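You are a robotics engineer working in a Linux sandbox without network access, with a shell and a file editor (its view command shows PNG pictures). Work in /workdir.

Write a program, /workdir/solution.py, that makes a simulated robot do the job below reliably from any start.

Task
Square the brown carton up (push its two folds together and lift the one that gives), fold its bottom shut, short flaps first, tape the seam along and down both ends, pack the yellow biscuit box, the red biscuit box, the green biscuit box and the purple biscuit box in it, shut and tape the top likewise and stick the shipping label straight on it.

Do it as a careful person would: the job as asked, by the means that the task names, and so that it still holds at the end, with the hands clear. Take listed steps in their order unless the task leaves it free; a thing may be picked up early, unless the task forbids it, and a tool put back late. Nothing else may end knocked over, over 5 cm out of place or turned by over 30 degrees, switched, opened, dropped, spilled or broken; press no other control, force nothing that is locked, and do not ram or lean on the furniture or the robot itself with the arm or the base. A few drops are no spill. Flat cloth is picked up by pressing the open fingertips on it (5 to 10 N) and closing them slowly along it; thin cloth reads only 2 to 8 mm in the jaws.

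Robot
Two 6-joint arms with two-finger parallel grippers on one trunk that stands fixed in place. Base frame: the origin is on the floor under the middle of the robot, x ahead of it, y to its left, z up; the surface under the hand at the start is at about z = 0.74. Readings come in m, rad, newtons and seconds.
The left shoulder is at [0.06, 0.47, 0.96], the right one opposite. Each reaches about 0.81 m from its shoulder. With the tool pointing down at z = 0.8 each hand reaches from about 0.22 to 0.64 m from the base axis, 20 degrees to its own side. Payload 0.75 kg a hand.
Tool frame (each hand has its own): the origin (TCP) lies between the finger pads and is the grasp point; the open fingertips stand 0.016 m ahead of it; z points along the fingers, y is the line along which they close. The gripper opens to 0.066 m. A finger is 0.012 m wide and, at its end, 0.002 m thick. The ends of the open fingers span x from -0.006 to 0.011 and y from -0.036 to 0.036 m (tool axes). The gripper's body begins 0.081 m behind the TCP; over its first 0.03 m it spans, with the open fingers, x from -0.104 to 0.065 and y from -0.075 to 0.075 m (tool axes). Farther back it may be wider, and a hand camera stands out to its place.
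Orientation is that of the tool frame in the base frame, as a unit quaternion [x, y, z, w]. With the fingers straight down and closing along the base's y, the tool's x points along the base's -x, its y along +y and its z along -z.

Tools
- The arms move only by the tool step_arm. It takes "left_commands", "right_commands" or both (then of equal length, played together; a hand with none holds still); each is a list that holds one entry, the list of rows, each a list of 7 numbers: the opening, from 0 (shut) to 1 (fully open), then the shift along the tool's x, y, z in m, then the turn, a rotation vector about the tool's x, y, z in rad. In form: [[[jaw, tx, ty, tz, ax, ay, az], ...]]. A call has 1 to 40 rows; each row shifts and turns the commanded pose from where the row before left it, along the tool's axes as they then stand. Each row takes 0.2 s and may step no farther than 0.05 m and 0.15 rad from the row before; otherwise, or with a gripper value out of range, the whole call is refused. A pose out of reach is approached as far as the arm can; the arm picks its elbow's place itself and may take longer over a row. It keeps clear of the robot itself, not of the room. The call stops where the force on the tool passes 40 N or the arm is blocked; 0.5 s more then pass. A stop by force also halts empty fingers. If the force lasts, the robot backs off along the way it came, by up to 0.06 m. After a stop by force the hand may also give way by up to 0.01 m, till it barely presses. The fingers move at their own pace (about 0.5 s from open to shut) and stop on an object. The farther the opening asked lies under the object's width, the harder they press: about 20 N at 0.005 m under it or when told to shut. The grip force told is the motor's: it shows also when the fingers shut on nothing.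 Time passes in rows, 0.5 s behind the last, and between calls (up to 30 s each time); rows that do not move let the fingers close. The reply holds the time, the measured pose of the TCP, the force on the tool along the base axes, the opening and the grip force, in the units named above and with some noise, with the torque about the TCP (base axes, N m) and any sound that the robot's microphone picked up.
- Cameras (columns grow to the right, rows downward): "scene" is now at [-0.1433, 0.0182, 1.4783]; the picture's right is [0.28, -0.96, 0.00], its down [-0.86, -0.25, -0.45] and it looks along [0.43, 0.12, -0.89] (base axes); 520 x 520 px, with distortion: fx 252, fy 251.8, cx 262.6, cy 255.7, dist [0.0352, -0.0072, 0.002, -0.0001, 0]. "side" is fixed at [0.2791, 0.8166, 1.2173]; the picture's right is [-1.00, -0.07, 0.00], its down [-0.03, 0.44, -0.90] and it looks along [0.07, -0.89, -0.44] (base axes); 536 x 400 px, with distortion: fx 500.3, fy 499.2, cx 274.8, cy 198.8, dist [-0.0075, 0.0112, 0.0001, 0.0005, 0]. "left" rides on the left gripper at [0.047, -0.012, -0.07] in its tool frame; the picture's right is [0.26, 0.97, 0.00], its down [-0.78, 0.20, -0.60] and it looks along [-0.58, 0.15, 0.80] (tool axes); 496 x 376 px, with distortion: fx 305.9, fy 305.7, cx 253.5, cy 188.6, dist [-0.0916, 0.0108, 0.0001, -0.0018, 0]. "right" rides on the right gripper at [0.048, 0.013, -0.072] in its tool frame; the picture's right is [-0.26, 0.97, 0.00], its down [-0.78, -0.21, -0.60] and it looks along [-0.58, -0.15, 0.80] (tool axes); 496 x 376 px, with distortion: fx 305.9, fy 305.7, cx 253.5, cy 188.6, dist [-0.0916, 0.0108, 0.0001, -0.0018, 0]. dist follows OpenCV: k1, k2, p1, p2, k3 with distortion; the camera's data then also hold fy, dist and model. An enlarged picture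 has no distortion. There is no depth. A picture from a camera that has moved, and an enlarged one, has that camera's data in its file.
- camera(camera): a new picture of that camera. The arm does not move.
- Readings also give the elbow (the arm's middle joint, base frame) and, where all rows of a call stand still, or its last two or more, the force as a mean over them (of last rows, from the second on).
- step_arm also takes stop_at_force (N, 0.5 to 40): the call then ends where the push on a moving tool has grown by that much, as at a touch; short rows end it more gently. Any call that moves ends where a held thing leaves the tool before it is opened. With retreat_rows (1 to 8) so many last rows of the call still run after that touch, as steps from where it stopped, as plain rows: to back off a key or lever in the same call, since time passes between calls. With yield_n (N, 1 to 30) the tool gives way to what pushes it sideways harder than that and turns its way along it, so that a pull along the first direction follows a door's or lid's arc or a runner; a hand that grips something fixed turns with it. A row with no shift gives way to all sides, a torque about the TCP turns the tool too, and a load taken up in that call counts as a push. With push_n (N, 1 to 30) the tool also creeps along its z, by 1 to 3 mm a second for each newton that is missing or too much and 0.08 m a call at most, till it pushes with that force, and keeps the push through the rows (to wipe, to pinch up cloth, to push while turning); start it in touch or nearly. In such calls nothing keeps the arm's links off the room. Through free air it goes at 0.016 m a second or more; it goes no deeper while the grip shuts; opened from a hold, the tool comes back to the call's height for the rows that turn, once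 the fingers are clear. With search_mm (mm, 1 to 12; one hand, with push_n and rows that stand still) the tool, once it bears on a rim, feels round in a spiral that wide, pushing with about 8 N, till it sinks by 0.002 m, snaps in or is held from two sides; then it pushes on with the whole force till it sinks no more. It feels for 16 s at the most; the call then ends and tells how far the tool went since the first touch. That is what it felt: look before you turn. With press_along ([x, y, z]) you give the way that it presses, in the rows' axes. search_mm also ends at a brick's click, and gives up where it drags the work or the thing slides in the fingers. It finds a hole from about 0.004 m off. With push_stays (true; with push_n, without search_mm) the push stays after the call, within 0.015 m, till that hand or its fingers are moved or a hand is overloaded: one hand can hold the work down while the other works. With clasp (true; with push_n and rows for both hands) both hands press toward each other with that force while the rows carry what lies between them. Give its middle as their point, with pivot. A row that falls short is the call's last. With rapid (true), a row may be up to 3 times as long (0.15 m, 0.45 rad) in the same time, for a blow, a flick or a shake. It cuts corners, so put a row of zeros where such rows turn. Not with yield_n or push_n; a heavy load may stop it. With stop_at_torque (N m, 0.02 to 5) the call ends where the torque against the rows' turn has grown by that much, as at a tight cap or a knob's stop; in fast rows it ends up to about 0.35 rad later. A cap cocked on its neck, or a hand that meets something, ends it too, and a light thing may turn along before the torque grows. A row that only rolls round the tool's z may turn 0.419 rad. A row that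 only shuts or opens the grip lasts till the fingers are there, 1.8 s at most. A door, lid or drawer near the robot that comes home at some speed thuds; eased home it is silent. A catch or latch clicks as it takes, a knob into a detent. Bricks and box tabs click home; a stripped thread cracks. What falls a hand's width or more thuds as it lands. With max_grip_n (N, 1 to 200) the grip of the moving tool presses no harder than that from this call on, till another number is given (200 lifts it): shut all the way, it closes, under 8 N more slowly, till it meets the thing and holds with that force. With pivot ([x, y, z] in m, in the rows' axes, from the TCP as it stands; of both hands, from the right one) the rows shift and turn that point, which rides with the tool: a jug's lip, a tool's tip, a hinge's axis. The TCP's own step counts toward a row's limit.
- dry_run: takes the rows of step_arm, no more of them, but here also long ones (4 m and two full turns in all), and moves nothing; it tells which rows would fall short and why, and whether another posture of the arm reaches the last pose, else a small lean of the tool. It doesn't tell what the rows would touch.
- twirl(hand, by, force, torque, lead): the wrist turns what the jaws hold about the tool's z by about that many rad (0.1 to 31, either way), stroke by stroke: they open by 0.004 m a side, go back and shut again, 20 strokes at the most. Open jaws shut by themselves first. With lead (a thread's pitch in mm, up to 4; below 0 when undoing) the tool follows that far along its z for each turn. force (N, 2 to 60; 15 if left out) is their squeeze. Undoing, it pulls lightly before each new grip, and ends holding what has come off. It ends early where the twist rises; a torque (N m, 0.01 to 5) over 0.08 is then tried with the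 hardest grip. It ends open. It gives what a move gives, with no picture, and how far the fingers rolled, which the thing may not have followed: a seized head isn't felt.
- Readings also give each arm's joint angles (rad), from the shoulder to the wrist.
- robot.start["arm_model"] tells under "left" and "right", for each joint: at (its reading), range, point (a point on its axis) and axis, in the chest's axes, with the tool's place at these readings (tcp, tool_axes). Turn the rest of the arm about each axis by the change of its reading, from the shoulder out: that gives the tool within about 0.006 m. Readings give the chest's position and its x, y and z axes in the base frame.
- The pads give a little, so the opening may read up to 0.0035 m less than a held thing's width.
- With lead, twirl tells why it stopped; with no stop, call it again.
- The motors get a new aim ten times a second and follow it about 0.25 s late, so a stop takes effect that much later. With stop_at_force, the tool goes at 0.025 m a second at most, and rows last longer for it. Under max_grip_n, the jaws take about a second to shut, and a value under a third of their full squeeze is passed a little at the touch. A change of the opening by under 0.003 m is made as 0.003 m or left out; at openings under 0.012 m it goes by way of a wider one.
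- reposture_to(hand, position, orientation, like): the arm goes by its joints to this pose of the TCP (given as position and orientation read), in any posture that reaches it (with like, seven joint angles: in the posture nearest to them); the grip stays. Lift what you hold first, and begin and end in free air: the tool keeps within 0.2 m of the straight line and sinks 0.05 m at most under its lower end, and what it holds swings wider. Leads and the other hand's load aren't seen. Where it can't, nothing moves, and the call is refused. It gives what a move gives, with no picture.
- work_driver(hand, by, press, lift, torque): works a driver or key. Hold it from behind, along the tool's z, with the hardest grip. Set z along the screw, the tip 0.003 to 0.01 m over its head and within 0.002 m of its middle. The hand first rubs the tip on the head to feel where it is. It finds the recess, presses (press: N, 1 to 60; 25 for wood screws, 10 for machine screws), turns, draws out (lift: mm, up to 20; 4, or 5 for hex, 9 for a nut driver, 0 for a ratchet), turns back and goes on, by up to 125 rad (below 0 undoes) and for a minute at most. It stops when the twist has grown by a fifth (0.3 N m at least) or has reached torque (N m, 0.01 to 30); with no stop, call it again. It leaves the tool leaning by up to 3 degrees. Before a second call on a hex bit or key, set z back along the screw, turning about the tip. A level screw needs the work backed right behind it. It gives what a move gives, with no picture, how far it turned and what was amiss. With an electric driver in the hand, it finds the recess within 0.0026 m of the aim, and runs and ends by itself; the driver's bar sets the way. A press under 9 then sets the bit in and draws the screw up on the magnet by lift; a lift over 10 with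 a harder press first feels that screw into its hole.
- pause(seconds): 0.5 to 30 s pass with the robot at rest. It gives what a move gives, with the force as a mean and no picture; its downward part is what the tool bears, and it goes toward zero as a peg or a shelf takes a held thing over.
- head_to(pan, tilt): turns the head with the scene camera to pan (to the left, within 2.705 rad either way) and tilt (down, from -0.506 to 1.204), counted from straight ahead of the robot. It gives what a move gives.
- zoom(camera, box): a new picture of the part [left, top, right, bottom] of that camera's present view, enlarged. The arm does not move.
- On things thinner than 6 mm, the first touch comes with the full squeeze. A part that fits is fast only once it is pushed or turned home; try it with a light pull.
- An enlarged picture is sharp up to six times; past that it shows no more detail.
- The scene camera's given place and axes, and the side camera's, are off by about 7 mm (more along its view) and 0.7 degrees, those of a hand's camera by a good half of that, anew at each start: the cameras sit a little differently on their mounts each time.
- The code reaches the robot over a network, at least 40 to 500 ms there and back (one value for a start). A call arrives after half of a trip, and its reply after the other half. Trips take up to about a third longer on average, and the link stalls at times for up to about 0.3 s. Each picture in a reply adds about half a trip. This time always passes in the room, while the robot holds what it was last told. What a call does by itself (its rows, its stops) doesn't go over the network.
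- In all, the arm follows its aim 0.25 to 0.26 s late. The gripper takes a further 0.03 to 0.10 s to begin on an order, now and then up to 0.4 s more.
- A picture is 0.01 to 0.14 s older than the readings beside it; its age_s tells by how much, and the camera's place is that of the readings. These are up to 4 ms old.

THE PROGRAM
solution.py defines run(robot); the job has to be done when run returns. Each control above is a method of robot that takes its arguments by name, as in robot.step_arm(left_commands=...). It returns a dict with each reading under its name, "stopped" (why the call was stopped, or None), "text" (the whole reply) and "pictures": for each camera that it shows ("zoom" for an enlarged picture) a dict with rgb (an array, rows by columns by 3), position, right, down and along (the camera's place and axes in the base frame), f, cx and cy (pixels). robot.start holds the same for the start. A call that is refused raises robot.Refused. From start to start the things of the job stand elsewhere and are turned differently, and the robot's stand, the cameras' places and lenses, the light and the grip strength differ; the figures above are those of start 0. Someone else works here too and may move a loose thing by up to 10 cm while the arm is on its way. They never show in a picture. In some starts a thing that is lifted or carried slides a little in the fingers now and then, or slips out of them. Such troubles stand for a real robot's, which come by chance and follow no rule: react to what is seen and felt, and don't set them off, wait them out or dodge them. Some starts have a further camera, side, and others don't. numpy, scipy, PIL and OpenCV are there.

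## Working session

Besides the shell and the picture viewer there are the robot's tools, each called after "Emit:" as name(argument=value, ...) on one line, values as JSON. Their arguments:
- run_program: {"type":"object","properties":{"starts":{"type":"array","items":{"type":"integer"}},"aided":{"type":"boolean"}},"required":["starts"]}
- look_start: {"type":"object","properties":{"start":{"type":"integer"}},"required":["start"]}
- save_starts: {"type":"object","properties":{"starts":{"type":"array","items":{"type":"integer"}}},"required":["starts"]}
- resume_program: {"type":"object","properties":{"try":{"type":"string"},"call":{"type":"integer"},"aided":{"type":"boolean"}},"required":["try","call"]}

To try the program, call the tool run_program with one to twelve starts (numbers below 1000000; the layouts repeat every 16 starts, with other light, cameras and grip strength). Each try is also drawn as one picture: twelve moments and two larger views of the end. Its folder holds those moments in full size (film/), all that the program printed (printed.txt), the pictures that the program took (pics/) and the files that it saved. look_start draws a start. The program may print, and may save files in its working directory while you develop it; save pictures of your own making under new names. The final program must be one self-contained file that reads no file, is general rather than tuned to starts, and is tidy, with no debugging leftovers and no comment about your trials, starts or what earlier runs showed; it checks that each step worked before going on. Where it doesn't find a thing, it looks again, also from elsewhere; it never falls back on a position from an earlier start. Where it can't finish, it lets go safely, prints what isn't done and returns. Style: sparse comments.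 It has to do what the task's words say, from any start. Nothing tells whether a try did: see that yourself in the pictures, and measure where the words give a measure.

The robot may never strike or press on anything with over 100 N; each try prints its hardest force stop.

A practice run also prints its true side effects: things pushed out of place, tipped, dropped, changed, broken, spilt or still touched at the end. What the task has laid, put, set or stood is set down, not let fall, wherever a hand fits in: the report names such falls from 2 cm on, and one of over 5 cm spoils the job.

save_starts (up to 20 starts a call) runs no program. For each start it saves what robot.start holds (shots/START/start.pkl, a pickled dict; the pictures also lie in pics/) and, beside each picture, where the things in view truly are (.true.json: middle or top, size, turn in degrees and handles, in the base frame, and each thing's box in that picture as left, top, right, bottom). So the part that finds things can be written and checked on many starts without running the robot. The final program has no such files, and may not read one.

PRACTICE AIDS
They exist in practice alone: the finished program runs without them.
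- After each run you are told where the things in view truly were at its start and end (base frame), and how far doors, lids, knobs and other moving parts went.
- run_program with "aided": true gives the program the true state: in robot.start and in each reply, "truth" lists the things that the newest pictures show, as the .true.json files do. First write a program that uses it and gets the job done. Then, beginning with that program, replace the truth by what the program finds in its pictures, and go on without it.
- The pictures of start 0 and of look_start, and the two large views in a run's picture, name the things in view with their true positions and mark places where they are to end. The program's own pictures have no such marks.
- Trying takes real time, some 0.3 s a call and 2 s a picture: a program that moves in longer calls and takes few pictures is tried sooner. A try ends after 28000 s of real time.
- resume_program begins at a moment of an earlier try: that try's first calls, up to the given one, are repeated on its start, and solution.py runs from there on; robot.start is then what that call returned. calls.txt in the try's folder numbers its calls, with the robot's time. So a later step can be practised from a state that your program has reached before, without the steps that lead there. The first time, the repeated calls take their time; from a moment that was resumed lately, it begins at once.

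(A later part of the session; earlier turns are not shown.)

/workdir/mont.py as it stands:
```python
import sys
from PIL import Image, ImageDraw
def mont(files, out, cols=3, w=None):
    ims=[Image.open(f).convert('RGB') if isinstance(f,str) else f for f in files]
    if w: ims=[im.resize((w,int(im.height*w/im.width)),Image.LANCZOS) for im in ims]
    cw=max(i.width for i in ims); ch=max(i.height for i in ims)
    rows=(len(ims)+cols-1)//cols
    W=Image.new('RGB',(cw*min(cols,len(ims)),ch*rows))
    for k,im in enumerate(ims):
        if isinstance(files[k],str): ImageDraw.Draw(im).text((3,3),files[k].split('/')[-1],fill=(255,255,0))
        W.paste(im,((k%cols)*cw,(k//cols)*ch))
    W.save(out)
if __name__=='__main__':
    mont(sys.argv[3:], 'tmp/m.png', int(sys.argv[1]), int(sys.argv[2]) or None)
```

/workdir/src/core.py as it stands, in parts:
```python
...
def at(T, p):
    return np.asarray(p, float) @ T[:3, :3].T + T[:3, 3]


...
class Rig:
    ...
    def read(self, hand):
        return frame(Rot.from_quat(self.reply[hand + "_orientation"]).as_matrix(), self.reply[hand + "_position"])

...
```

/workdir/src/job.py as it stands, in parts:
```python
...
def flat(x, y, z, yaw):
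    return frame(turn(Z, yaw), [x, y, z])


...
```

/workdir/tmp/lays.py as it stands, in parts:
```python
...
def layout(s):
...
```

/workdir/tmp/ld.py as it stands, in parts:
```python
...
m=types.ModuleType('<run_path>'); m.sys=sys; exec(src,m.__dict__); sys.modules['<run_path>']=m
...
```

```bash
cd /workdir && cat src/job.py
```

```text
# The carton: half its inner length and width, the height of its walls and of its flaps.
LONG, WIDE, WALL, FLAP = 0.1, 0.067, 0.091, 0.068
SIGNS = (("left", 1), ("right", -1))
DOWN = aim(-Z, Y)
PARK = {"left": frame(DOWN, [0.24, 0.36, 1.0]), "right": frame(DOWN, [0.24, -0.38, 1.0])}
ROLLER = np.array([0.2345, -0.0335, 0])
NOSE = np.array([0.243, 0, -0.029])
GRIP, SWING = 0.015, 43
PINCH = np.array([0.002, 0, 0.011])
GUN_WEIGHT = 3.6 * Z
BOX = np.array([0.08, 0.05, 0.033])


def sin(deg):
    return np.sin(np.radians(deg))


def cos(deg):
    return np.cos(np.radians(deg))


def flat(x, y, z, yaw):
    return frame(turn(Z, yaw), [x, y, z])


def yaw_of(T):
    return np.degrees(np.arctan2(T[1, 0], T[0, 0]))


def leaning(outward, forward=0.0):
    """Fingers down and closing along y, the wrist leant to the left and toward the robot."""
    return turn(Y, -forward) @ turn(X, -outward) @ DOWN


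def inward(s, pitch):
    """Fingers pointing in from the left (s = 1) or right end, closing across, the camera block on top."""
    return aim([0, -s * cos(pitch), -sin(pitch)], -s * X)


def upright(R):
    return R if R[2, 0] < 0 else R @ turn(Z, 180)


def gun_at(C, y, z, lean, x=0.0):
    """The gun travelling toward the carton's right end with its roller's middle at (x, y, z)."""
    G = np.column_stack([[0, -sin(lean), -cos(lean)], [0, cos(lean), -sin(lean)], X])
    return C @ frame(G, np.array([x, y, z]) - G @ ROLLER)



class Job:
    def __init__(self, rig, sight):
        self.rig, self.sight = rig, sight

    def both(self, pose, *steps, **options):
        """Play pose(s, *step) with the left hand (s = 1) and the right."""
        return self.rig.move(*[[pose(s, *np.atleast_1d(step)) for step in steps] for _, s in SIGNS], **options)

    def enter_both(self, pose, *steps):
        for hand, s in SIGNS:
            self.rig.enter(hand, [pose(s, *np.atleast_1d(step)) for step in steps])

    def jaws(self, width, rest=1):
        self.rig.move(jaw={h: width for h in HANDS}, rest=rest)

    def rate(self, hand, path, jaw=0.0, blocks=()):
        """1 for a path with room for the joints and the hand, down to 0 and less for one without."""
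        blocks = [*blocks, *(b for n, b in self.rig.room.items() if n not in ("carton", "flap"))]
        return min(1.0, best_posture(hand, path)[0] / 0.13, min(gap(at(T, BODY), blocks) for T in path) / 0.02)

    def easiest(self, hand, paths, **options):
        best = (-np.inf, None)
        for path in paths:
            best = max(best, (self.rate(hand, path, **options), path), key=lambda r: r[0])
            if best[0] == 1:
                break
        self.note(f"rated {best[0]:.2f}")
        return best[1]

    def park(self, *hands):
        for hand in hands or HANDS:
            self.rig.enter(hand, PARK[hand])

    def crack_open(self, F, heights):
        """Push the two folds together with the fingertips and lift the right one."""
        rig = self.rig

        def fold(s, push, left_z, right_z):
            if s > 0:
                return F @ tip_at([0, LONG - push, left_z], leaning(28), -0.0015)
            return F @ tip_at([0, -LONG - 2 * WIDE + push, right_z], leaning(-14), -0.033)

        rig.move(jaw={"left": 0, "right": 1})
        self.enter_both(fold, (-0.012, 0.1, 0.1), (-0.012, 0, 0))
        self.both(fold, (-0.012, 0.02, 0.02), rest=1)
        rig.settle(*HANDS, within=0.002)
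        self.both(fold, (-0.012, -0.004, -0.004), speed=0.04, rest=1)
        table = [at(inv(F) @ rig.pose(h), [0, side, TIP])[2] for h, side in zip(HANDS, (-0.0015, -0.033))]
        low, high = np.add(table, heights)
        self.both(fold, (-0.01, low, high), speed=0.03, rest=1)
        rig.settle(*HANDS, within=0.0007)
        for push, lift in ((0.004, 0), (0.007, 0.008), (0.01, 0.02), (0.018, 0.025), (0.026, 0.03)):
            self.both(fold, (push, low + 0.2 * push, high + lift), speed=0.03)
        self.note(f"push {push} {np.round(table, 4)}")
        return table

    def square(self, F):
        rig = self.rig
        table = self.crack_open(F, (0.001, 0.0077))
        travel = np.clip(at(F, [0, LONG, 0])[1] + 0.02, 0.02, 0.09)

        def shift(angle):
            return travel * (1 - cos(min(angle, 90)))

        def stop(angle, push=0.008):
            up = np.interp(angle, (55, 100), (0, 0.05))
            p = [0, LONG - shift(angle) - push - up * cos(angle), table[0] + 0.002 + up * sin(angle)]
            return F @ tip_at(p, leaning(np.interp(angle, (45, 85, 110), (28, 46, 58)), 200 * up), -0.0015)

        def notch(angle):
            push, press, lean = (np.interp(angle, (20, 70, 95), v) for v in ((0.014, 0.01, 0.006), (0, 0, 0.006), (14, 14, 0)))
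            p = [0, -LONG - shift(angle) - 2 * WIDE * cos(angle) + push, table[1] + 0.004 + 2 * WIDE * sin(angle) - press]
            return F @ tip_at(p, leaning(-lean), -0.033)

        rig.move(stop(20, 0.014), notch(20), speed=0.03, rest=1)
        self.note("20")
        for angles in ((30, 45), (60, 75), (82, 88), (95, 102), (108, 113)):
            rig.move([stop(a) for a in angles], [notch(a) for a in angles], speed=0.05, rest=1)
            self.note(f"{angles}")
        away = rig.goal("left")
        rig.move(left=[shifted(away, F[:3, :3] @ d) for d in ([0, 0.03, 0.01], [0, 0.07, 0.09], [-0.03, 0.12, 0.17])], speed=0.12)
        self.note("away")
        rig.move(right=[notch(a) for a in (120, 127, 132)], speed=0.05, rest=1)
        self.note("over")
        rig.pause(6)
        rig.move(right=[shifted(rig.goal("right"), F[:3, :3] @ d) for d in ([0, -0.01, 0.07], [0, -0.12, 0.13])], speed=0.08)
        self.park()
        return F @ frame(None, [0, -travel, WIDE + 0.003])

    def stand(self, K, C):
        """Take the lying carton by the short flaps at its near end and stand it with that end up."""
        rig = self.rig
        K = K @ frame(np.column_stack([Y, Z, X]))
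        end = C @ frame(np.column_stack([Y, X, -Z]), [0, 0, -WALL / 2])
        R = aim([0, -sin(49), cos(49)], X)
        R = R if R[1, 0] < 0 else R @ turn(Z, 180)

        def pinch(s, share, back=0.0, up=0.0):
            T = blend(K, end, share)
            if up:
                T[2, 3] = TABLE + up + (end[2, 3] - TABLE) * sin(90 * share) + 0.07 * cos(90 * share) + 0.02 * sin(180 * share)
            return T @ tip_at(np.array([s * (LONG + 0.0015), 0.011, -0.092]) - back * R[:, 2], R)

        way = [(v, 0, 0.012) for v in np.linspace(0, 1, 12)] + [(1,)]
        self.jaws(0.7, rest=0)
        self.enter_both(pinch, (0, 0.06, 0.07), (0, 0.05), (0,), *way)
        self.both(pinch, (0, 0.05), rest=1)
        rig.settle(*HANDS, within=0.002)
        self.both(pinch, (0,), speed=0.06, rest=1)
        self.jaws(0, rest=2)
        self.note("pinched")
        self.both(pinch, *way[:-1], speed=0.1)
        self.both(pinch, (1,), speed=0.04, rest=1)

    def let_go_stood(self, C, *hands):
        self.rig.move(jaw={h: 0.6 for h in hands}, push={h: np.zeros(3) for h in hands}, rest=2)
        self.rig.move(**{h: [C @ tip_at([0.005, s * LONG, up], leaning(0, tilt)) for up, tilt in ((0.07, -35), (0.11, -10))]
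                         for h, s in SIGNS if h in hands}, speed=0.12)

    def flare(self, C):
        """While the left hand holds the carton down, bend its far flap outward to make room for packing."""
        rig = self.rig

        def pinch(angle, back=0.0):
            R = upright(inward(-1, 45))
            return C @ frame(turn(Y, angle), [WIDE, 0, 0]) @ tip_at(np.array([0.0015, -0.035, 0.05]) - back * R[:, 2], R)

        bend = [pinch(a) for a in np.linspace(0, 75, 7)]
        rig.go("right", jaw=0.5)
        rig.enter("right", [pinch(0, 0.05)] + bend + [pinch(40, 0.05)])
        rig.settle("right", within=0.002)
        rig.move(right=bend[0], speed=0.06, push={"left": -10 * Z}, rest=1)
        rig.go("right", jaw=0, rest=2)
        self.note("pinched")
        rig.go("right", bend, spin=0.4, rest=1)
        self.note("bent")
        rig.pause(15)
        rig.go("right", [pinch(55), pinch(40)], spin=0.4, rest=1)
        rig.go("right", jaw=0.4, rest=1)
        rig.go("right", pinch(40, 0.05), speed=0.1)

    def short_flaps(self, C):
        """Fold both short flaps far in and hold them until their creases have set."""
        def finger(s, angle, r=0.05, up=0.0):
            p = [0, s * (LONG + 0.0015 - r * sin(angle)), r * cos(angle) - 0.0035 + up]
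            return C @ tip_at(p, leaning(12.5 * s, 8))

        self.jaws(0, rest=0)
        self.enter_both(finger, (-30, 0.06, 0.06), (-30, 0.06), (90,), (146,))
        self.both(finger, (-30, 0.06), rest=1)
        self.rig.settle(*HANDS, within=0.002)
        self.both(finger, (0, 0.054), 30, 55, 80, 100, 120, 140, 150, speed=0.08, rest=1)
        self.note("short over")
        self.rig.pause(30)
        self.rig.pause(20)
        self.both(finger, 120, 100, 80, 55, (55, 0.05, 0.07), speed=0.1)

    def long_flaps(self, C, flare, far, rest, goal=None):
        """Pinch the long flaps at opposite ends, slide the carton to goal and bend them to far."""
        goal = C if goal is None else goal

        def pinch(s, angle, share=1.0, back=0.0, up=0.0):
            R = upright(inward(s, 31.5))
            angle = max(angle, -flare if s > 0 else 0)
            T = shifted(blend(C, goal, share), up * Z) @ frame(turn(Y, -s * angle), [s * WIDE, 0, 0])
            return T @ tip_at(np.array([s * 0.0015, s * 0.08, 0.045]) - back * R[:, 2], R)

        start = -flare
        slide = [(0, v, 0, 0.004) for v in np.linspace(0, 1, 5)] + [0]
        bend = list(np.linspace(0, far, 9))
        ease = list(np.linspace(far, rest, 4))
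        self.jaws(0.6, rest=0)
        self.enter_both(pinch, (start, 0, 0.06, 0.04), (start, 0, 0.05), (start, 0), (start / 2, 0), *slide, *bend, *ease, (rest, 1, 0.05))
        self.both(pinch, (start, 0, 0.05), rest=1)
        self.rig.settle(*HANDS, within=0.002)
        self.both(pinch, (start, 0), speed=0.08, rest=1)
        self.jaws(0, rest=2)
        self.note("pinched")
        self.both(pinch, (start / 2, 0), (0, 0), spin=0.4)
        if goal is not C:
            self.both(pinch, *slide, speed=0.08, spin=0.3, rest=1)
            self.note("slid")
        self.both(pinch, *bend, spin=0.4, rest=1)
        self.note("bent")
        self.rig.pause(25)
        self.both(pinch, *ease, spin=0.4, rest=1)
        self.jaws(0.4)
        self.both(pinch, (rest, 1, 0.05), (rest, 1, 0.06, 0.05), speed=0.1)

    def press_shut(self, C):
        """Press both long flaps flat with the left hand's open fingers."""
        rig = self.rig
        path = self.easiest("left", ([C @ tip_at([0, 0.04, z], upright(turn(Z, yaw) @ inward(1, pitch))) for z in (0.085, 0.06, 0.012, 0.005)]
                                     for yaw in (0, 8, -8, 15, -15) for pitch in (35, 28, 42, 48)))
        rig.move(jaw={"left": 1.0})
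        rig.enter("left", path)
        rig.place(left=path[1], within=0.002)
        rig.go("left", path[2], speed=0.05, push=-7 * Z)
        rig.move(jaw={"left": 0.65}, rest=1)
        rig.go("left", path[3], push=-18 * Z, rest=1)
        self.note("pressed")

    def gun_way(self, G, steps=((0, 8), (10, 7), (20, 5), (30, 4), (40, 2), (50, 1))):
        """From the grip on the lying gun up an arc about its nose; steps pair its rise with the hand's lean."""
        grip = np.array([GRIP, 0, 0])
        return [G @ frame(leaning(0, lean), NOSE + turn(Y, rise) @ (grip - NOSE) - leaning(0, lean) @ PINCH) for rise, lean in steps]

    def take_gun(self, G):
        """Lift the gun so that it hangs from the fingers, and swing it to their near side."""
        rig = self.rig
        way = self.gun_way(G)
        rig.move(jaw={"right": 0.7})
        rig.enter("right", [shifted(way[0], 0.12 * Z)] + way)
        rig.place(right=shifted(way[0], 0.04 * Z), within=0.002)
        rig.place(right=way[0], speed=0.08)
        rig.go("right", way[0], jaw=0, rest=2)
        self.note("gripped")
        rig.go("right", way, speed=0.08, push=GUN_WEIGHT / 2)
        high = [way[-1][0, 3] - 0.06, way[-1][1, 3], 1.06]
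        rig.go("right", [frame(G[:3, :3] @ DOWN, high)], speed=0.08, push=GUN_WEIGHT, rest=2)
        self.note("hanging")
        rig.go("right", [frame(turn(Z, 25) @ leaning(0, a), [0.34, high[1], 1.13]) for a in (25, SWING + 28, SWING)], speed=0.1, spin=0.4, rest=2)
        self.note("swung")

    def return_gun(self, G):
        """Lean the gun forward, stand it on its nose and lay it down."""
        rig = self.rig
        way = self.gun_way(G, ((55, SWING + 32), (50, SWING + 20), (45, 45), (40, 25), (30, 12), (20, 8), (10, 8), (0, 8)))
        high = shifted(way[0], 0.11 * Z)
        rig.go("right", [frame(G[:3, :3] @ leaning(0, SWING), high[:3, 3]), high], speed=0.1, spin=0.4, rest=2)
        self.note("swung back")
        rig.go("right", way[0], speed=0.08, rest=1)
        self.note("nose")
        rig.go("right", way[:4], speed=0.08, spin=0.4, push=GUN_WEIGHT / 2, rest=1)
        self.note("half")
        rig.go("right", way[4:], speed=0.08, push=np.zeros(3), rest=1)
        self.note("laid")
        rig.move(jaw={"right": 0.8}, rest=1)
        rig.go("right", shifted(rig.goal("right"), 0.13 * Z))

    def hold_aside(self, C):
        """Pin the carton down by its near edge, clear of the seam."""
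        rig = self.rig
        lane = Block(C @ frame(None, [0, 0, 0.2]), [0.03, 0.4, 0.4])
        path = self.easiest("left", ([C @ tip_at([-0.042, 0.02, z], upright(turn(Z, yaw) @ inward(1, pitch))) for z in (0.04, 0.008, 0.003)]
                                     for pitch in (36, 42, 48) for yaw in (55, 48, 40, 62)), blocks=[lane])
        rig.go("left", push=np.zeros(3))
        rig.go("left", shifted(rig.goal("left"), 0.04 * Z), speed=0.1)
        rig.move(jaw={"left": 0})
        rig.enter("left", path)
        rig.settle("left", within=0.002)
        rig.go("left", path[1], speed=0.05)
        rig.go("left", path[2], push=-22 * Z, rest=1)
        self.note("pinned")

    def grip_on_gun(self):
        return inv(self.sight.held_gun()) @ self.rig.pose("right")

    def roll(self, C, H, *steps, **options):
        self.rig.go("right", [gun_at(C, *step) @ H for step in steps], **{"speed": 0.04, "rest": 1, **options})
        self.note(f"{steps[-1]}")

    def tack(self, C):
        H = self.grip_on_gun()
        self.roll(C, H, (-0.16, 0.06, -12), (-0.06, 0.045, -12), speed=0.1)
        H = self.grip_on_gun()
        self.roll(C, H, (-0.025, 0.03, -10), (-0.025, 0.014, -8))
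        self.roll(C, H, (-0.025, 0.012, -8), push=-4 * Z)
        self.roll(C, H, (-0.085, 0.012, -8))
        self.roll(C, H, (-0.085, 0.03, -10), push=GUN_WEIGHT)
        self.roll(C, H, (-0.15, 0.09, -20), speed=0.08)

    def strip(self, C):
        """Lay one strip up the left end, along the seam and down the right end, and cut it."""
        rig, along = self.rig, C[:3, 1]
        H = self.grip_on_gun()
        self.roll(C, H, (0, 0.06, -20), (0.145, 0.05, -24), speed=0.1)
        H = self.grip_on_gun()
        self.roll(C, H, (0.145, 0, -15), (0.14, -0.035, -8))
        H = self.grip_on_gun()
        self.roll(C, H, (0.1, -0.035, -4), (0.08, -0.035, 0), (0.06, -0.035, 3))
        self.roll(C, H, (0.06, -0.02, 3), (0.06, 0, 3))
        self.roll(C, H, (0.075, 0.02, 0))
        self.roll(C, H, (0.08, 0.012, -4), push=-6 * Z)
        self.roll(C, H, (-0.09, 0.012, -10))
        self.roll(C, H, (-0.095, 0.028, -15), push=GUN_WEIGHT)
        H = self.grip_on_gun()
        self.roll(C, H, (-0.115, 0.04, -40), (-0.13, 0.035, -60), (-0.135, 0.03, -80), (-0.135, -0.012, -80), speed=0.12, spin=0.5)
        y = -0.115
        for _ in range(4):
            rig.move(right=gun_at(C, y, -0.012, -80) @ H, push={"right": GUN_WEIGHT + 6 * along, "left": -22 * Z - 4 * along}, speed=0.04, rest=1)
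            self.note(f"bear {y:.3f}")
            ahead = -rig.lag("right") @ along
            if ahead < 0.003:
                break
            y += ahead
        self.roll(C, H, (y, -0.033, -80))
        rig.move(right=gun_at(C, y - 0.025, -0.03, -80) @ H, push={"right": GUN_WEIGHT, "left": -22 * Z}, speed=0.04)
        self.roll(C, H, (-0.2, 0.03, -55), speed=0.08)

    def slide(self, C, goal):
        """Clasp the end walls between the open fingertips and slide the carton to goal."""
        def clasp(s, share, back=0.0, up=0.0):
            return blend(C, goal, share) @ tip_at([0.018, s * (LONG + 0.002 + back), up - 0.016], upright(inward(s, 9)))

        def squeeze(T, force):
            return {hand: -s * force * T[:3, 1] for hand, s in SIGNS}

        self.jaws(0.9, rest=0)
        self.enter_both(clasp, (0, 0.03, 0.08), (0, 0.02), 0, 0.5, 1, (1, 0.03, 0.06))
        self.both(clasp, (0, 0.02), speed=0.1, rest=1)
        self.rig.settle(*HANDS, within=0.002)
        self.both(clasp, 0, speed=0.04, push=squeeze(C, 10), rest=1)
        self.both(clasp, 0.25, 0.5, 0.75, 1, speed=0.08, spin=0.3, push=squeeze(goal, 10), rest=1)
        self.both(clasp, (1, 0.02), speed=0.05, push=squeeze(goal, 0))
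        self.both(clasp, (1, 0.04, 0.03))

    def lay_down(self, C, x):
        """Clasp the end walls between three fingertips and tip the carton onto its far wall, its middle at x."""
        def body(share, up=0.0):
            z = TABLE + up + (WIDE + 0.0035) * sin(90 * share) + (WALL / 2 + FLAP) * cos(90 * share)
            return flat(C[0, 3] + share * (x - C[0, 3]), C[1, 3], z, yaw_of(C)) @ frame(turn(Y, 90 * share))

        def clasp(s, share, back=0.0, up=0.0):
            B = body(share, up)
            R = C[:3, :3] @ turn(Y, 0 if s > 0 else 90 * share - 45) @ upright(inward(s, 6))
            return tip_at(at(B, [-0.046 if s > 0 else -0.036, s * (LONG + 0.002 + back), 0.005]), R)

        def squeeze(force):
            return {hand: -s * force * C[:3, 1] for hand, s in SIGNS}

        roll = [(v, 0, 0.008 * min(1, 5 * v, 5 - 5 * v)) for v in np.linspace(0, 1, 11)]
        self.rig.move(jaw={"left": 0, "right": 0.85})
        self.enter_both(clasp, (0, 0.03, 0.06), (0, 0.02), *roll, (1, 0.03, 0.06))
        self.both(clasp, (0, 0.02), speed=0.1, rest=1)
        self.rig.settle(*HANDS, within=0.002)
        self.both(clasp, 0, speed=0.04, push=squeeze(11), rest=1)
        self.note("clasped")
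        for part in np.array_split(roll[1:], 3):
            self.both(clasp, *part, speed=0.08, spin=0.4, rest=1)
            self.note(f"roll {part[-1][0]:.2f}")
        self.both(clasp, (1, 0.02), speed=0.05, push=squeeze(0))
        self.both(clasp, (1, 0.04, 0.08))
        return body(1) @ frame(turn(Y, -90))

    def grips(self, name, choices):
        """The hands and ways that can take a box, from choices of (tilt, side tilt, offset along it)."""
        room = self.rig.room
        others = [b for n, b in room.items() if n != name]
        for tilt, side, offset in choices:
            for end in (0, 180):
                T = room[name].T @ frame(turn(Z, end)) @ tip_at([offset, 0, 0.003], turn(X, side) @ leaning(0, tilt))
                way = [shifted(T, 0.05 * Z - 0.02 * T[:3, 2]), shifted(T, 0.025 * Z), T]
                for hand in sorted(HANDS, key=lambda h: np.linalg.norm(T[:3, 3] - SHOULDER[h])):
                    if max(map(slack, postures(hand, T)), default=-1) > 0.04 and best_posture(hand, way)[0] > 0.04 \
                            and gap(hand_points(T, 1), others) > 0.004 and gap(at(T, BODY), others) > 0.015:
                        yield hand, way

    def pick(self, name, hand, way):
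        rig = self.rig
        rig.go(hand, jaw=1.0)
        rig.enter(hand, way)
        rig.place(**{hand: way[1]}, speed=0.1)
        rig.go(hand, way[2], speed=0.06, rest=1)
        rig.go(hand, jaw=0, rest=1)
        self.note(f"gripped {name}")
        held = inv(way[2]) @ rig.room.pop(name).T
        rig.go(hand, way[::-1], speed=0.1)
        return Block(held, BOX).points()

    def put_in(self, C, hand, load, ys, floor):
        """Lower the held box at the first of ys, slide it through the others and let go."""
        rig = self.rig

        def held(y, up=0.0):
            T = tip_at(at(C, [0.035, y, 0]), C[:3, :3] @ turn(Z, 60 * y) @ turn(X, 400 * y) @ leaning(0, 18))
            return shifted(T, (floor + 0.003 + up - at(T, load)[:, 2].min()) * Z)

        def shaft(y):
            inner = np.clip(y, -0.03, 0.03)
            return [held(inner, TABLE + 0.18 - floor), held(inner, 0.06), held(y, 0.02), held(y)]

        way = shaft(ys[0]) + [held(y) for y in ys[1:]]
        rig.enter(hand, way, load=load)
        rig.settle(hand, within=0.002)
        if rig.opening(hand) < 0.02:
            return False
        rig.go(hand, way, speed=0.08, rest=1)
        self.note("down")
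        rig.go(hand, jaw=0.92, rest=1)
        rig.go(hand, shaft(ys[-1])[::-1], speed=0.1)
        return True

    def pack(self, C):
        choices = sorted(((a, b, u) for a in (10, 15, 20, 25, 30) for b in (0, -12, 12) for u in (0.018, 0.008)),
                         key=lambda c: abs(c[0] - 18) + 1.5 * abs(c[1]) - 600 * c[2])
        todo = ["yellow", "red", "green", "purple"]
        slots = [((0.053,), 0.0065), ((-0.016, 0.02, 0.007), 0.0065), ((-0.054,), 0.0065), ((0.003,), 0.038)]
        while slots:
            self.rig.room.update({n: Block(B, BOX) for n, B in self.sight.boxes().items() if n in todo})
            name, (hand, way) = next((n, g) for c in choices for n in todo for g in self.grips(n, [c]))
            self.park(*set(HANDS) - {hand})
            load = self.pick(name, hand, way)
            if self.put_in(C, hand, load, slots[0][0], TABLE + slots[0][1]):
                todo.remove(name)
                slots.pop(0)
            self.note(f"packed {name}")
```

```bash
cd /workdir && cat tmp/ld.py tmp/lays.py tools.py last.sh; ls runs | tail -5; ls shots | head -30; ls shots/0 shots/0/pics; nproc; cat runs/073_start3/log.txt | cut -c1-220
```

```text
import pickle,sys,types
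src=''.join(open(f'/workdir/src/{n}.py').read() for n in ('core','room','job'))+open('/workdir/src/dev.py').read().replace('open("log.txt", "w")','sys.stdout')
m=types.ModuleType('<run_path>'); m.sys=sys; exec(src,m.__dict__); sys.modules['<run_path>']=m
globals().update({k:v for k,v in m.__dict__.items() if not k.startswith('__')})
np.set_printoptions(precision=3,suppress=True,linewidth=200)
def cp(n): return pickle.load(open('/workdir/runs/'+n,'rb'))
class Fake:
    """Ideal robot for offline reach checks."""
    class Refused(Exception): pass
    def __init__(self, start):
        self.start=dict(start); self.s=dict(start); self.s['stopped']=None; self.s['text']=''; self.n=0; self.rows=0; self.rig=None; self.trace=[]
    def step_arm(self, **kw):
        self.n+=1
        for h in HANDS:
            g=DECK.gap(hand_points(self.rig.arms[h].goal,self.rig.arms[h].jaw))
            if g<0.018: print('deck gap',self.n,h,round(g,3),self.rig.arms[h].goal[:3,3],self.rig.arms[h].goal[:3,2],self.rig.arms[h].goal[:3,0])
        self.rows+=max(len(v[0]) for k,v in kw.items() if k.endswith('commands'))
        for h in HANDS:
            self.s[h+'_opening']=0.049; a=self.rig.arms[h]; self.s[h+'_position']=a.goal[:3,3]; self.s[h+'_orientation']=Rot.from_matrix(a.goal[:3,:3]).as_quat(); self.s[h+'_joint angles']=np.insert(a.q,2,0)
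        return dict(self.s)
    def pause(self,**k): return dict(self.s)
def fake(start=3):
    r=Fake(pickle.load(open(f'/workdir/shots/{start}/start.pkl','rb'))); rig=Rig(r); r.rig=rig
    j=Job(rig,None); j.note=lambda tag: tag.startswith('rated') and print(tag)
    return j,rig
def explain(hand,path):
    for q in postures(hand,path[0]):
        out=[]
        for A,B in zip(path[:1]+path,path):
            m,q2=margin(hand,[A,B],q); out.append(f"{m:.2f}"); q=q2
            if m<0: out.append(str(q.round(2))+str(B[:3,3].round(3))); 
            if m<=-1: break
        print(hand,*out)
_enter=Rig.enter
def enter(self,hand,path,**k):
    try: return _enter(self,hand,path,**k)
    except Failed: explain(hand,list(np.reshape(path,(-1,4,4)))); raise
Rig.enter=enter
import json,glob
GUNS={0:(.27,-.25),1:(.31,-.335),2:(.31,-.41),3:(.29,-.344),4:(.34,-.39),5:(.29,-.43),6:(.29,-.36),7:(.29,-.39),8:(.34,-.35),9:(.36,-.335),10:(.39,-.245),11:(.26,-.44),12:(.34,-.245),13:(.35,-.39),14:(.32,-.24),15:(.28,-.25)}
FEED={3:(.471,.2,0),9:(.58,.235,0),12:(.52,.30,0),15:(.53,.32,0)}
BOARD={0:.59,1:.62,2:.66,3:.62,4:.68,5:.61,6:.60,7:.62,8:.65,9:.69,10:.68,11:.65,12:.67,13:.68,14:.68,15:.63}
FLAT={6:(.355,.0,-24),12:(.38,.097,0),14:(.35,.13,8)}
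def layout(s):
    T={}
    for f in glob.glob(f'/workdir/shots/{s}/pics/*.true.json'):
        for t in json.load(open(f))['things']: T[t['name']]=t
    boxes={n.split()[0]:flat(*t['centre'][:2],TABLE+.0165,t['yaw']) for n,t in T.items() if n.endswith('biscuit box')}
    f=T.get('label feeder'); f=(*f['centre'][:2],f['yaw']+90) if f else FEED[s]
    g=T.get('red tape gun'); G=flat(*g['handles'][0],g['yaw']) if g else flat(*GUNS[s],0.769,0)
    c=T.get('brown carton'); c=(*c['centre'][:2],c['yaw']+90) if c else FLAT[s]
    return dict(boxes=boxes,feeder=flat(*f[:2],.7775,f[2]),gun=G,board=BOARD[s],flat=flat(*c[:2],TABLE,c[2]))
def room_of(L):
    r={'deck':DECK,'feeder':Block(L['feeder']@frame(None,[-.012,0,0]),[.145,.118,.075]),
       'handle':Block(L['gun'],[.12,.03,.03]),'gun':Block(L['gun']@frame(None,[.155,.017,0]),[.185,.125,.058]),
       'board':Block(frame(turn(Y,15),[L['board'],-.05,TABLE])@frame(None,[.02,0,.17]),[.04,.6,.34])}
    r.update({n:Block(B,[.08,.05,.033]) for n,B in L['boxes'].items()})
    return r
import sys, json, glob, pickle
sys.path.insert(0,'/workdir/src')
from core import *
from PIL import Image, ImageDraw
np.set_printoptions(precision=4, suppress=True, linewidth=200)
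def load(path):
    p=json.load(open(path.replace('.png','.json'))); p['rgb']=np.array(Image.open(path).convert('RGB')); return p
def ortho(v, z, x0,x1,y0,y1, res=0.0005, grid=0.02):
    xs=np.arange(x1,x0,-res); ys=np.arange(y1,y0,-res)
    P=np.stack([*np.meshgrid(xs,ys,indexing='ij'),np.full((len(xs),len(ys)),z)],-1)
    uv=v.project(P).astype(np.float32)
    im=Image.fromarray(cv2.remap(v.rgb,uv[...,0],uv[...,1],cv2.INTER_CUBIC)); d=ImageDraw.Draw(im)
    if grid:
        for x in np.arange(np.ceil(x0/grid)*grid,x1,grid):
            d.text((0,(x1-x)/res-5),f'{x:.2f}',fill=(255,255,0))
            for y in np.arange(np.ceil(y0/grid)*grid,y1,grid):
                u,w=(y1-y)/res,(x1-x)/res; d.line([u-3,w,u+3,w],fill=(0,255,255)); d.line([u,w-3,u,w+3],fill=(0,255,255))
        for y in np.arange(np.ceil(y0/grid)*grid,y1,grid): d.text(((y1-y)/res-12,0),f'{y:.2f}',fill=(255,255,0))
    return im
#!/bin/bash
# last.sh COLS WIDTH GLOB : print the newest run's log and build a montage
cd /workdir; R=$(ls -d runs/* | sort -V | tail -1); echo $R; cut -c1-${CUT:-230} $R/log.txt | tail -${N:-60}
python3 -c "from PIL import Image; Image.new('RGB',(8,8)).save('/workdir/tmp/m.png')"
[ -n "$1" ] && (c=$1; w=$2; shift 2; fs=""; for g in "$@"; do fs="$fs $(ls $R/$g 2>/dev/null)"; done; python3 mont.py $c $w $fs 2>/dev/null)
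true
069_start3
070_start3
071_start3
072_start3
073_start3
0
1
10
11
12
13
14
15
16
19
2
20
3
35
4
5
6
7
8
9
shots/0:
pics
start.pkl

shots/0/pics:
000_left.json
000_left.png
000_left.true.json
000_right.json
000_right.png
000_right.true.json
000_scene.json
000_scene.png
000_scene.true.json
000_side.json
000_side.png
000_side.true.json
2
365 short over: lag [ -3   8 -10] [ -1 -20 -14] o 0.0 0.0 box [ 0.278 -0.011  0.787] yaw 2 z[-0. -0.  1.] th 88.0 fb=90 lb=90 rb=90 bt=-8 ft=-40 lt=134 rt=135  
369 short: lag [-1  1 -4] [1 2 2] o 0.0 0.0 box [ 0.275 -0.017  0.787] yaw 0 z[-0. -0.  1.] th 88.0 fb=90 lb=90 rb=90 bt=-1 ft=-40 lt=81 rt=81  
## checkpoint short: call 371
380 pinched: lag [-3  1  1] [3 2 6] o 2.3 2.7 box [ 0.278 -0.016  0.787] yaw 2 z[-0. -0.  1.] th 88.0 fb=90 lb=90 rb=90 bt=1 ft=-40 lt=81 rt=81  
383 slid: lag [-1  1 -3] [3 2 7] o 2.7 2.3 box [ 0.309 -0.027  0.789] yaw 30 z[0.02 0.   1.  ] th 88.0 lb=90 rb=90 bt=0 ft=-2 lt=81 rt=81  
   ?? call 385 ["left hand out of reach, approached as far as the arm can: row 17 (row 17: the arm would meet the robot's body; short by 0.003 m and 0.052 rad)"]
385 bent: lag [0 0 0] [0 0 0] o 2.7 3.9 box [ 0.318 -0.021  0.788] yaw 33 z[0. 0. 1.] th 89.9 lb=90 rb=90 bt=50 ft=49 lt=87 rt=87  
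   ?? call 388 ["left hand out of reach, approached as far as the arm can: row 1 (row 1: the arm would meet the robot's body; short by 0.006 m and 0.07 rad)"]
391 long: lag [-2  2 -4] [ 7 -6  8] o 26.5 26.9 box [ 0.313 -0.023  0.788] yaw 40 z[0.01 0.   1.  ] th 89.9 lb=90 rb=90 bt=31 ft=19 lt=84 rt=84  
## checkpoint long: call 392
393 rated 1.00: lag [-2  3 -5] [-1 -6 -3] o 26.5 26.9 box [ 0.313 -0.023  0.788] yaw 40 z[0.01 0.   1.  ] th 89.9 fb=90 lb=90 bt=31 ft=19 lt=84 rt=84  
   !! call 401 step_arm stopped: stopped in row 5 (left hand): the force on the tool passed its limit at 41 N (the readings are from after the stop); the commanded pose is now the measured one 
403 pressed: lag [-9 -7  3] [0 0 0] o 39.8 26.9 box [ 0.297 -0.045  0.788] yaw 37 z[0.   0.01 1.  ] th 89.9 fb=90 lb=90 rb=90 bt=79 ft=-26 lt=92 rt=89  
413 gripped: lag [-8 -7  5] [0 2 1] o 39.4 22.2 box [ 0.295 -0.045  0.788] yaw 36 z[0.   0.01 1.  ] th 89.9 fb=90 lb=90 rb=90 bt=80 ft=-27 lt=94 rt=89  
416 hanging: lag [-7 -8  5] [ 1 -1  5] o 39.4 21.8 box [ 0.294 -0.045  0.788] yaw 36 z[0.   0.01 1.  ] th 89.9 fb=90 lb=90 rb=90 bt=81 ft=-27 lt=95 rt=89 psi -25 pry 2 roller [ -79 -363    7] lean 15  
418 swung: lag [-7 -8  6] [ 1 -1  8] o 39.0 21.8 box [ 0.293 -0.045  0.788] yaw 36 z[0.   0.01 1.  ] th 89.9 fb=90 lb=90 rb=90 bt=81 ft=-27 lt=95 rt=89 psi 43 pry 0 roller [-157 -302   53] lean 0  
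## checkpoint gun: call 419
421 (-0.06, 0.045, -12): lag [-7 -8  6] [ 0 -1  8] o 39.0 21.8 box [ 0.293 -0.045  0.788] yaw 36 z[0.   0.01 1.  ] th 89.9 fb=90 lb=90 rb=90 bt=81 ft=-27 lt=95 rt=89 psi 44 pry 0 roller [ -7 -68  33] lean -10  
424 (-0.025, 0.014, -8): lag [-1 -8 13] [ 1 -2 -2] o 40.2 21.8 box [ 0.291 -0.045  0.788] yaw 35 z[0. 0. 1.] th 89.9 fb=90 lb=90 rb=90 bt=90 ft=-14 lt=105 rt=90 psi 44 pry -1 roller [  1 -27  14] lean -7  
426 (-0.025, 0.012, -8): lag [ 0 -8 14] [ 2 -4 -2] o 40.2 21.8 box [ 0.291 -0.045  0.787] yaw 35 z[0. 0. 1.] th 89.9 fb=90 lb=90 rb=90 bt=91 ft=-14 lt=106 rt=101 psi 44 pry -1 roller [  1 -26  12] lean -7  
428 (-0.085, 0.012, -8): lag [ 0 -8 14] [ 2 -1  0] o 40.2 21.8 box [ 0.291 -0.045  0.787] yaw 35 z[-0. -0.  1.] th 89.9 fb=90 lb=90 rb=90 bt=91 ft=-14 lt=106 rt=103 psi 44 pry 0 roller [ -1 -84  12] lean -8  
430 (-0.085, 0.03, -10): lag [ 0 -8 14] [ 0  2 10] o 40.2 21.8 box [ 0.291 -0.045  0.787] yaw 35 z[0. 0. 1.] th 89.9 fb=90 lb=90 rb=90 bt=91 ft=-14 lt=106 rt=102 psi 44 pry 0 roller [ -8 -93  21] lean -9  
432 (-0.15, 0.09, -20): lag [ 0 -8 14] [-1  2  8] o 40.6 21.8 box [ 0.291 -0.045  0.787] yaw 35 z[0. 0. 1.] th 89.9 fb=90 lb=90 rb=90 bt=91 ft=-14 lt=106 rt=102 psi 44 pry 0 roller [  -4 -154   86] lean -20  
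## checkpoint tacked: call 433
433 rated 0.78: lag [ 0 -8 14] [-1  2  8] o 40.6 21.8 box [ 0.291 -0.045  0.787] yaw 35 z[0. 0. 1.] th 89.9 fb=90 lb=90 rb=90 bt=91 ft=-14 lt=106 rt=102 psi 44 pry 0 roller [  -4 -154   86] lean -20  
   ?? call 443 ["left hand out of reach, approached as far as the arm can: row 5 (row 5: the arm would meet the robot's body; short by 0.007 m and 0.017 rad)"]
443 pinned: lag [0 0 0] [-2  2  7] o 0.0 21.8 box [ 0.291 -0.045  0.787] yaw 34 z[-0. -0.  1.] th 89.9 fb=90 lb=90 rb=90 bt=90 ft=-5 lt=90 rt=90 psi 44 pry 0 roller [  -3 -156   87] lean -19  
## checkpoint aside: call 445
447 (0.145, 0.05, -24): lag [0 0 0] [ 3  0 10] o 0.0 21.8 box [ 0.291 -0.045  0.787] yaw 34 z[-0. -0.  1.] th 89.9 fb=90 lb=90 rb=90 bt=90 ft=-5 lt=90 rt=90 psi 45 pry -1 roller [-11 136  29] lean -21  
   ?? call 450 ['the left forearm leant on something, up to 10 N']
450 (0.14, -0.035, -8): lag [2 0 0] [-9  5 -2] o 0.0 21.8 box [ 0.291 -0.045  0.787] yaw 34 z[-0. -0.  1.] th 89.9 fb=90 lb=90 rb=90 bt=90 ft=-5 lt=90 rt=90 psi 45 pry -1 roller [  6 127 -36] lean -7  
   ?? call 453 ['the left forearm leant on something, up to 9 N']
453 (0.06, -0.035, 3): lag [10  3  0] [12 -8  0] o 0.0 23.8 box [ 0.291 -0.045  0.787] yaw 34 z[-0. -0.  1.] th 89.9 fb=90 lb=90 rb=90 bt=90 ft=-5 lt=90 rt=90 psi 44 pry 6 roller [ -2 115 -42] lean -7  
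   ?? call 455 ['the left forearm leant on something, up to 6 N']
455 (0.06, 0, 3): lag [3 1 0] [17 -8  9] o 0.0 24.2 box [ 0.291 -0.045  0.787] yaw 34 z[-0. -0.  1.] th 89.9 fb=90 lb=90 rb=90 bt=90 ft=-5 lt=90 rt=90 psi 45 pry 8 roller [-13 116 -16] lean -7  
457 (0.075, 0.02, 0): lag [3 1 0] [ 5 -4 12] o 0.0 23.8 box [ 0.291 -0.045  0.787] yaw 34 z[-0. -0.  1.] th 89.9 fb=90 lb=90 rb=90 bt=90 ft=-5 lt=90 rt=90 psi 45 pry 7 roller [ -7 113   4] lean -7  
459 (0.08, 0.012, -4): lag [3 1 0] [ 9 -6 30] o 0.0 23.4 box [ 0.291 -0.045  0.787] yaw 34 z[-0. -0.  1.] th 89.9 fb=90 lb=90 rb=90 bt=90 ft=-5 lt=90 rt=90 psi 43 pry 6 roller [-10 117 -19] lean -10  
461 (-0.09, 0.012, -10): lag [4 2 0] [ 1 -1  8] o 0.0 25.4 box [ 0.315 -0.093  0.787] yaw 28 z[-0. -0.  1.] th 89.9 fb=90 lb=90 bt=90 ft=-4 lt=90 rt=90 psi 40 pry 10 roller [ 13 -41  13] lean -22  
463 (-0.095, 0.028, -15): lag [4 2 0] [-1  3  9] o 0.0 21.8 box [ 0.315 -0.093  0.787] yaw 28 z[-0. -0.  1.] th 89.9 fb=90 lb=90 bt=90 ft=-4 lt=90 rt=90 psi 45 pry 0 roller [ -8 -95  25] lean -15  
466 (-0.135, -0.012, -80): lag [4 1 0] [-2  0  0] o 0.0 21.8 box [ 0.315 -0.093  0.787] yaw 28 z[-0. -0.  1.] th 89.9 fb=90 lb=90 bt=90 ft=-4 lt=90 rt=100 psi 43 pry 2 roller [  15 -143    6] lean -83  
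   ?? call 468 ["left hand out of reach, approached as far as the arm can: row 2 (row 2: the arm would meet the robot's body; short by 0.004 m and 0.0 rad)"]
468 bear -0.115: lag [0 0 0] [0 0 0] o 0.0 21.8 box [ 0.315 -0.093  0.787] yaw 28 z[-0. -0.  1.] th 89.9 fb=90 lb=90 bt=90 ft=-4 lt=90 rt=110 psi 42 pry 1 roller [  11 -118   -3] lean -82  
470 (-0.115, -0.033, -80): lag [0 0 0] [ 2 -2 -5] o 0.0 22.2 box [ 0.315 -0.093  0.787] yaw 28 z[-0. -0.  1.] th 89.9 fb=90 lb=90 bt=90 ft=-4 lt=90 rt=112 psi 42 pry 4 roller [  14 -118   -5] lean -84  
   ?? call 472 ["left hand out of reach, approached as far as the arm can: row 2 (row 2: the arm would meet the robot's body; short by 0.007 m and 0.017 rad)"]
473 (-0.2, 0.03, -55): lag [0 0 0] [ 2  8 13] o 0.0 21.8 box [ 0.315 -0.093  0.787] yaw 28 z[-0. -0.  1.] th 89.9 fb=90 lb=90 bt=90 ft=-4 lt=90 rt=90 psi 41 pry -2 roller [  10 -220   16] lean -52  
## checkpoint cut: call 474
475 swung back: lag [ 0 -1  0] [ 3  5 12] o 0.0 21.8 box [ 0.315 -0.093  0.787] yaw 28 z[-0. -0.  1.] th 89.9 fb=90 lb=90 bt=90 ft=-4 lt=90 rt=90 psi 48 pry -1 roller [   4 -439    0] lean 18  
477 nose: lag [-1 -1  0] [1 2 2] o 0.0 21.8 box [ 0.315 -0.093  0.787] yaw 28 z[-0. -0.  1.] th 89.9 fb=90 lb=90 bt=90 ft=-4 lt=90 rt=90 psi 36 pry -3 roller [  36 -470  -68] lean 28  
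479 half: lag [-1 -1  0] [-2 12  4] o 0.0 21.8 box [ 0.315 -0.093  0.787] yaw 28 z[-0. -0.  1.] th 89.9 fb=90 lb=90 bt=90 ft=-4 lt=90 rt=90 psi -27 pry 0 roller [  29 -462  -67] lean 39  
481 laid: lag [-1 -1  0] [-6  7  2] o 0.0 21.8 box [ 0.315 -0.093  0.787] yaw 28 z[-0. -0.  1.] th 89.9 fb=90 lb=90 bt=90 ft=-4 lt=90 rt=90  
488 done: lag [ 11 -12  12] [-1  9  7] o 0.0 52.6  
## checkpoint taped: call 490
```

View /workdir/start0/pics/000_scene.png

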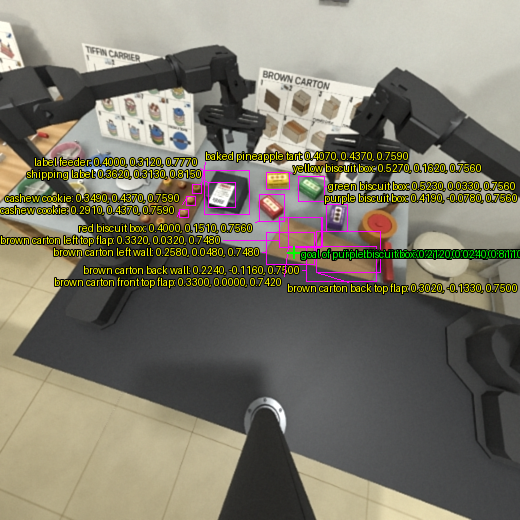

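```bash
cd /workdir && cat > tmp/lay2.py <<'EOF'
exec(open('tmp/ld.py').read()); exec(open('tmp/lays.py').read())
from PIL import Image, ImageDraw
def draw(L, extra=(), S=520):
    im=Image.new('RGB',(480,300),'white'); d=ImageDraw.Draw(im)
    px=lambda p:((0.42-p[1])*S,(0.72-p[0])*S)
    def rect(T,sx,sy,c,fill=None,o=(0,0)):
        d.polygon([px(at(T,[o[0]+a*sx/2,o[1]+b*sy/2,0])) for a,b in ((1,1),(1,-1),(-1,-1),(-1,1))],outline=c,fill=fill)
    for x in np.arange(0.2,0.71,0.1): d.line([px((x,0.42)),px((x,-0.5))],fill=(225,225,225))
    for y in np.arange(-0.4,0.41,0.1): d.line([px((0.72,y)),px((0.15,y))],fill=(225,225,225) if abs(y)>.01 else (170,170,170))
    d.line([px((0.17,.42)),px((0.17,-.5))],fill='black',width=2); d.line([px((L['board'],.25)),px((L['board'],-.35))],fill='gray',width=3)
    rect(L['flat'],0.228,0.334,'brown',(230,205,170),(0,-0.067))
    for n,B in L['boxes'].items(): rect(B,.08,.05,'black',n)
    rect(L['feeder'],.12,.118,'black',(60,60,90)); rect(L['feeder'],.09,.06,'black','white',(-0.04,0))
    rect(L['gun'],.12,.022,'black','red'); rect(L['gun'],.185,.125,'red',None,(.155,.017))
    for T,sx,sy in extra: rect(T,sx,sy,'blue')
    return im,d
if __name__=='__main__':
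    M=Image.new('RGB',(1920,1200))
    for s in range(16):
        im,d=draw(layout(s),[(flat(.31,-.03,0,30),.14,.206)]); d.text((5,5),str(s),fill='black'); M.paste(im,(s%4*480,s//4*300))
    M.save('tmp/m.png')
EOF
python3 tmp/lay2.py
```

```text
(no output)
```

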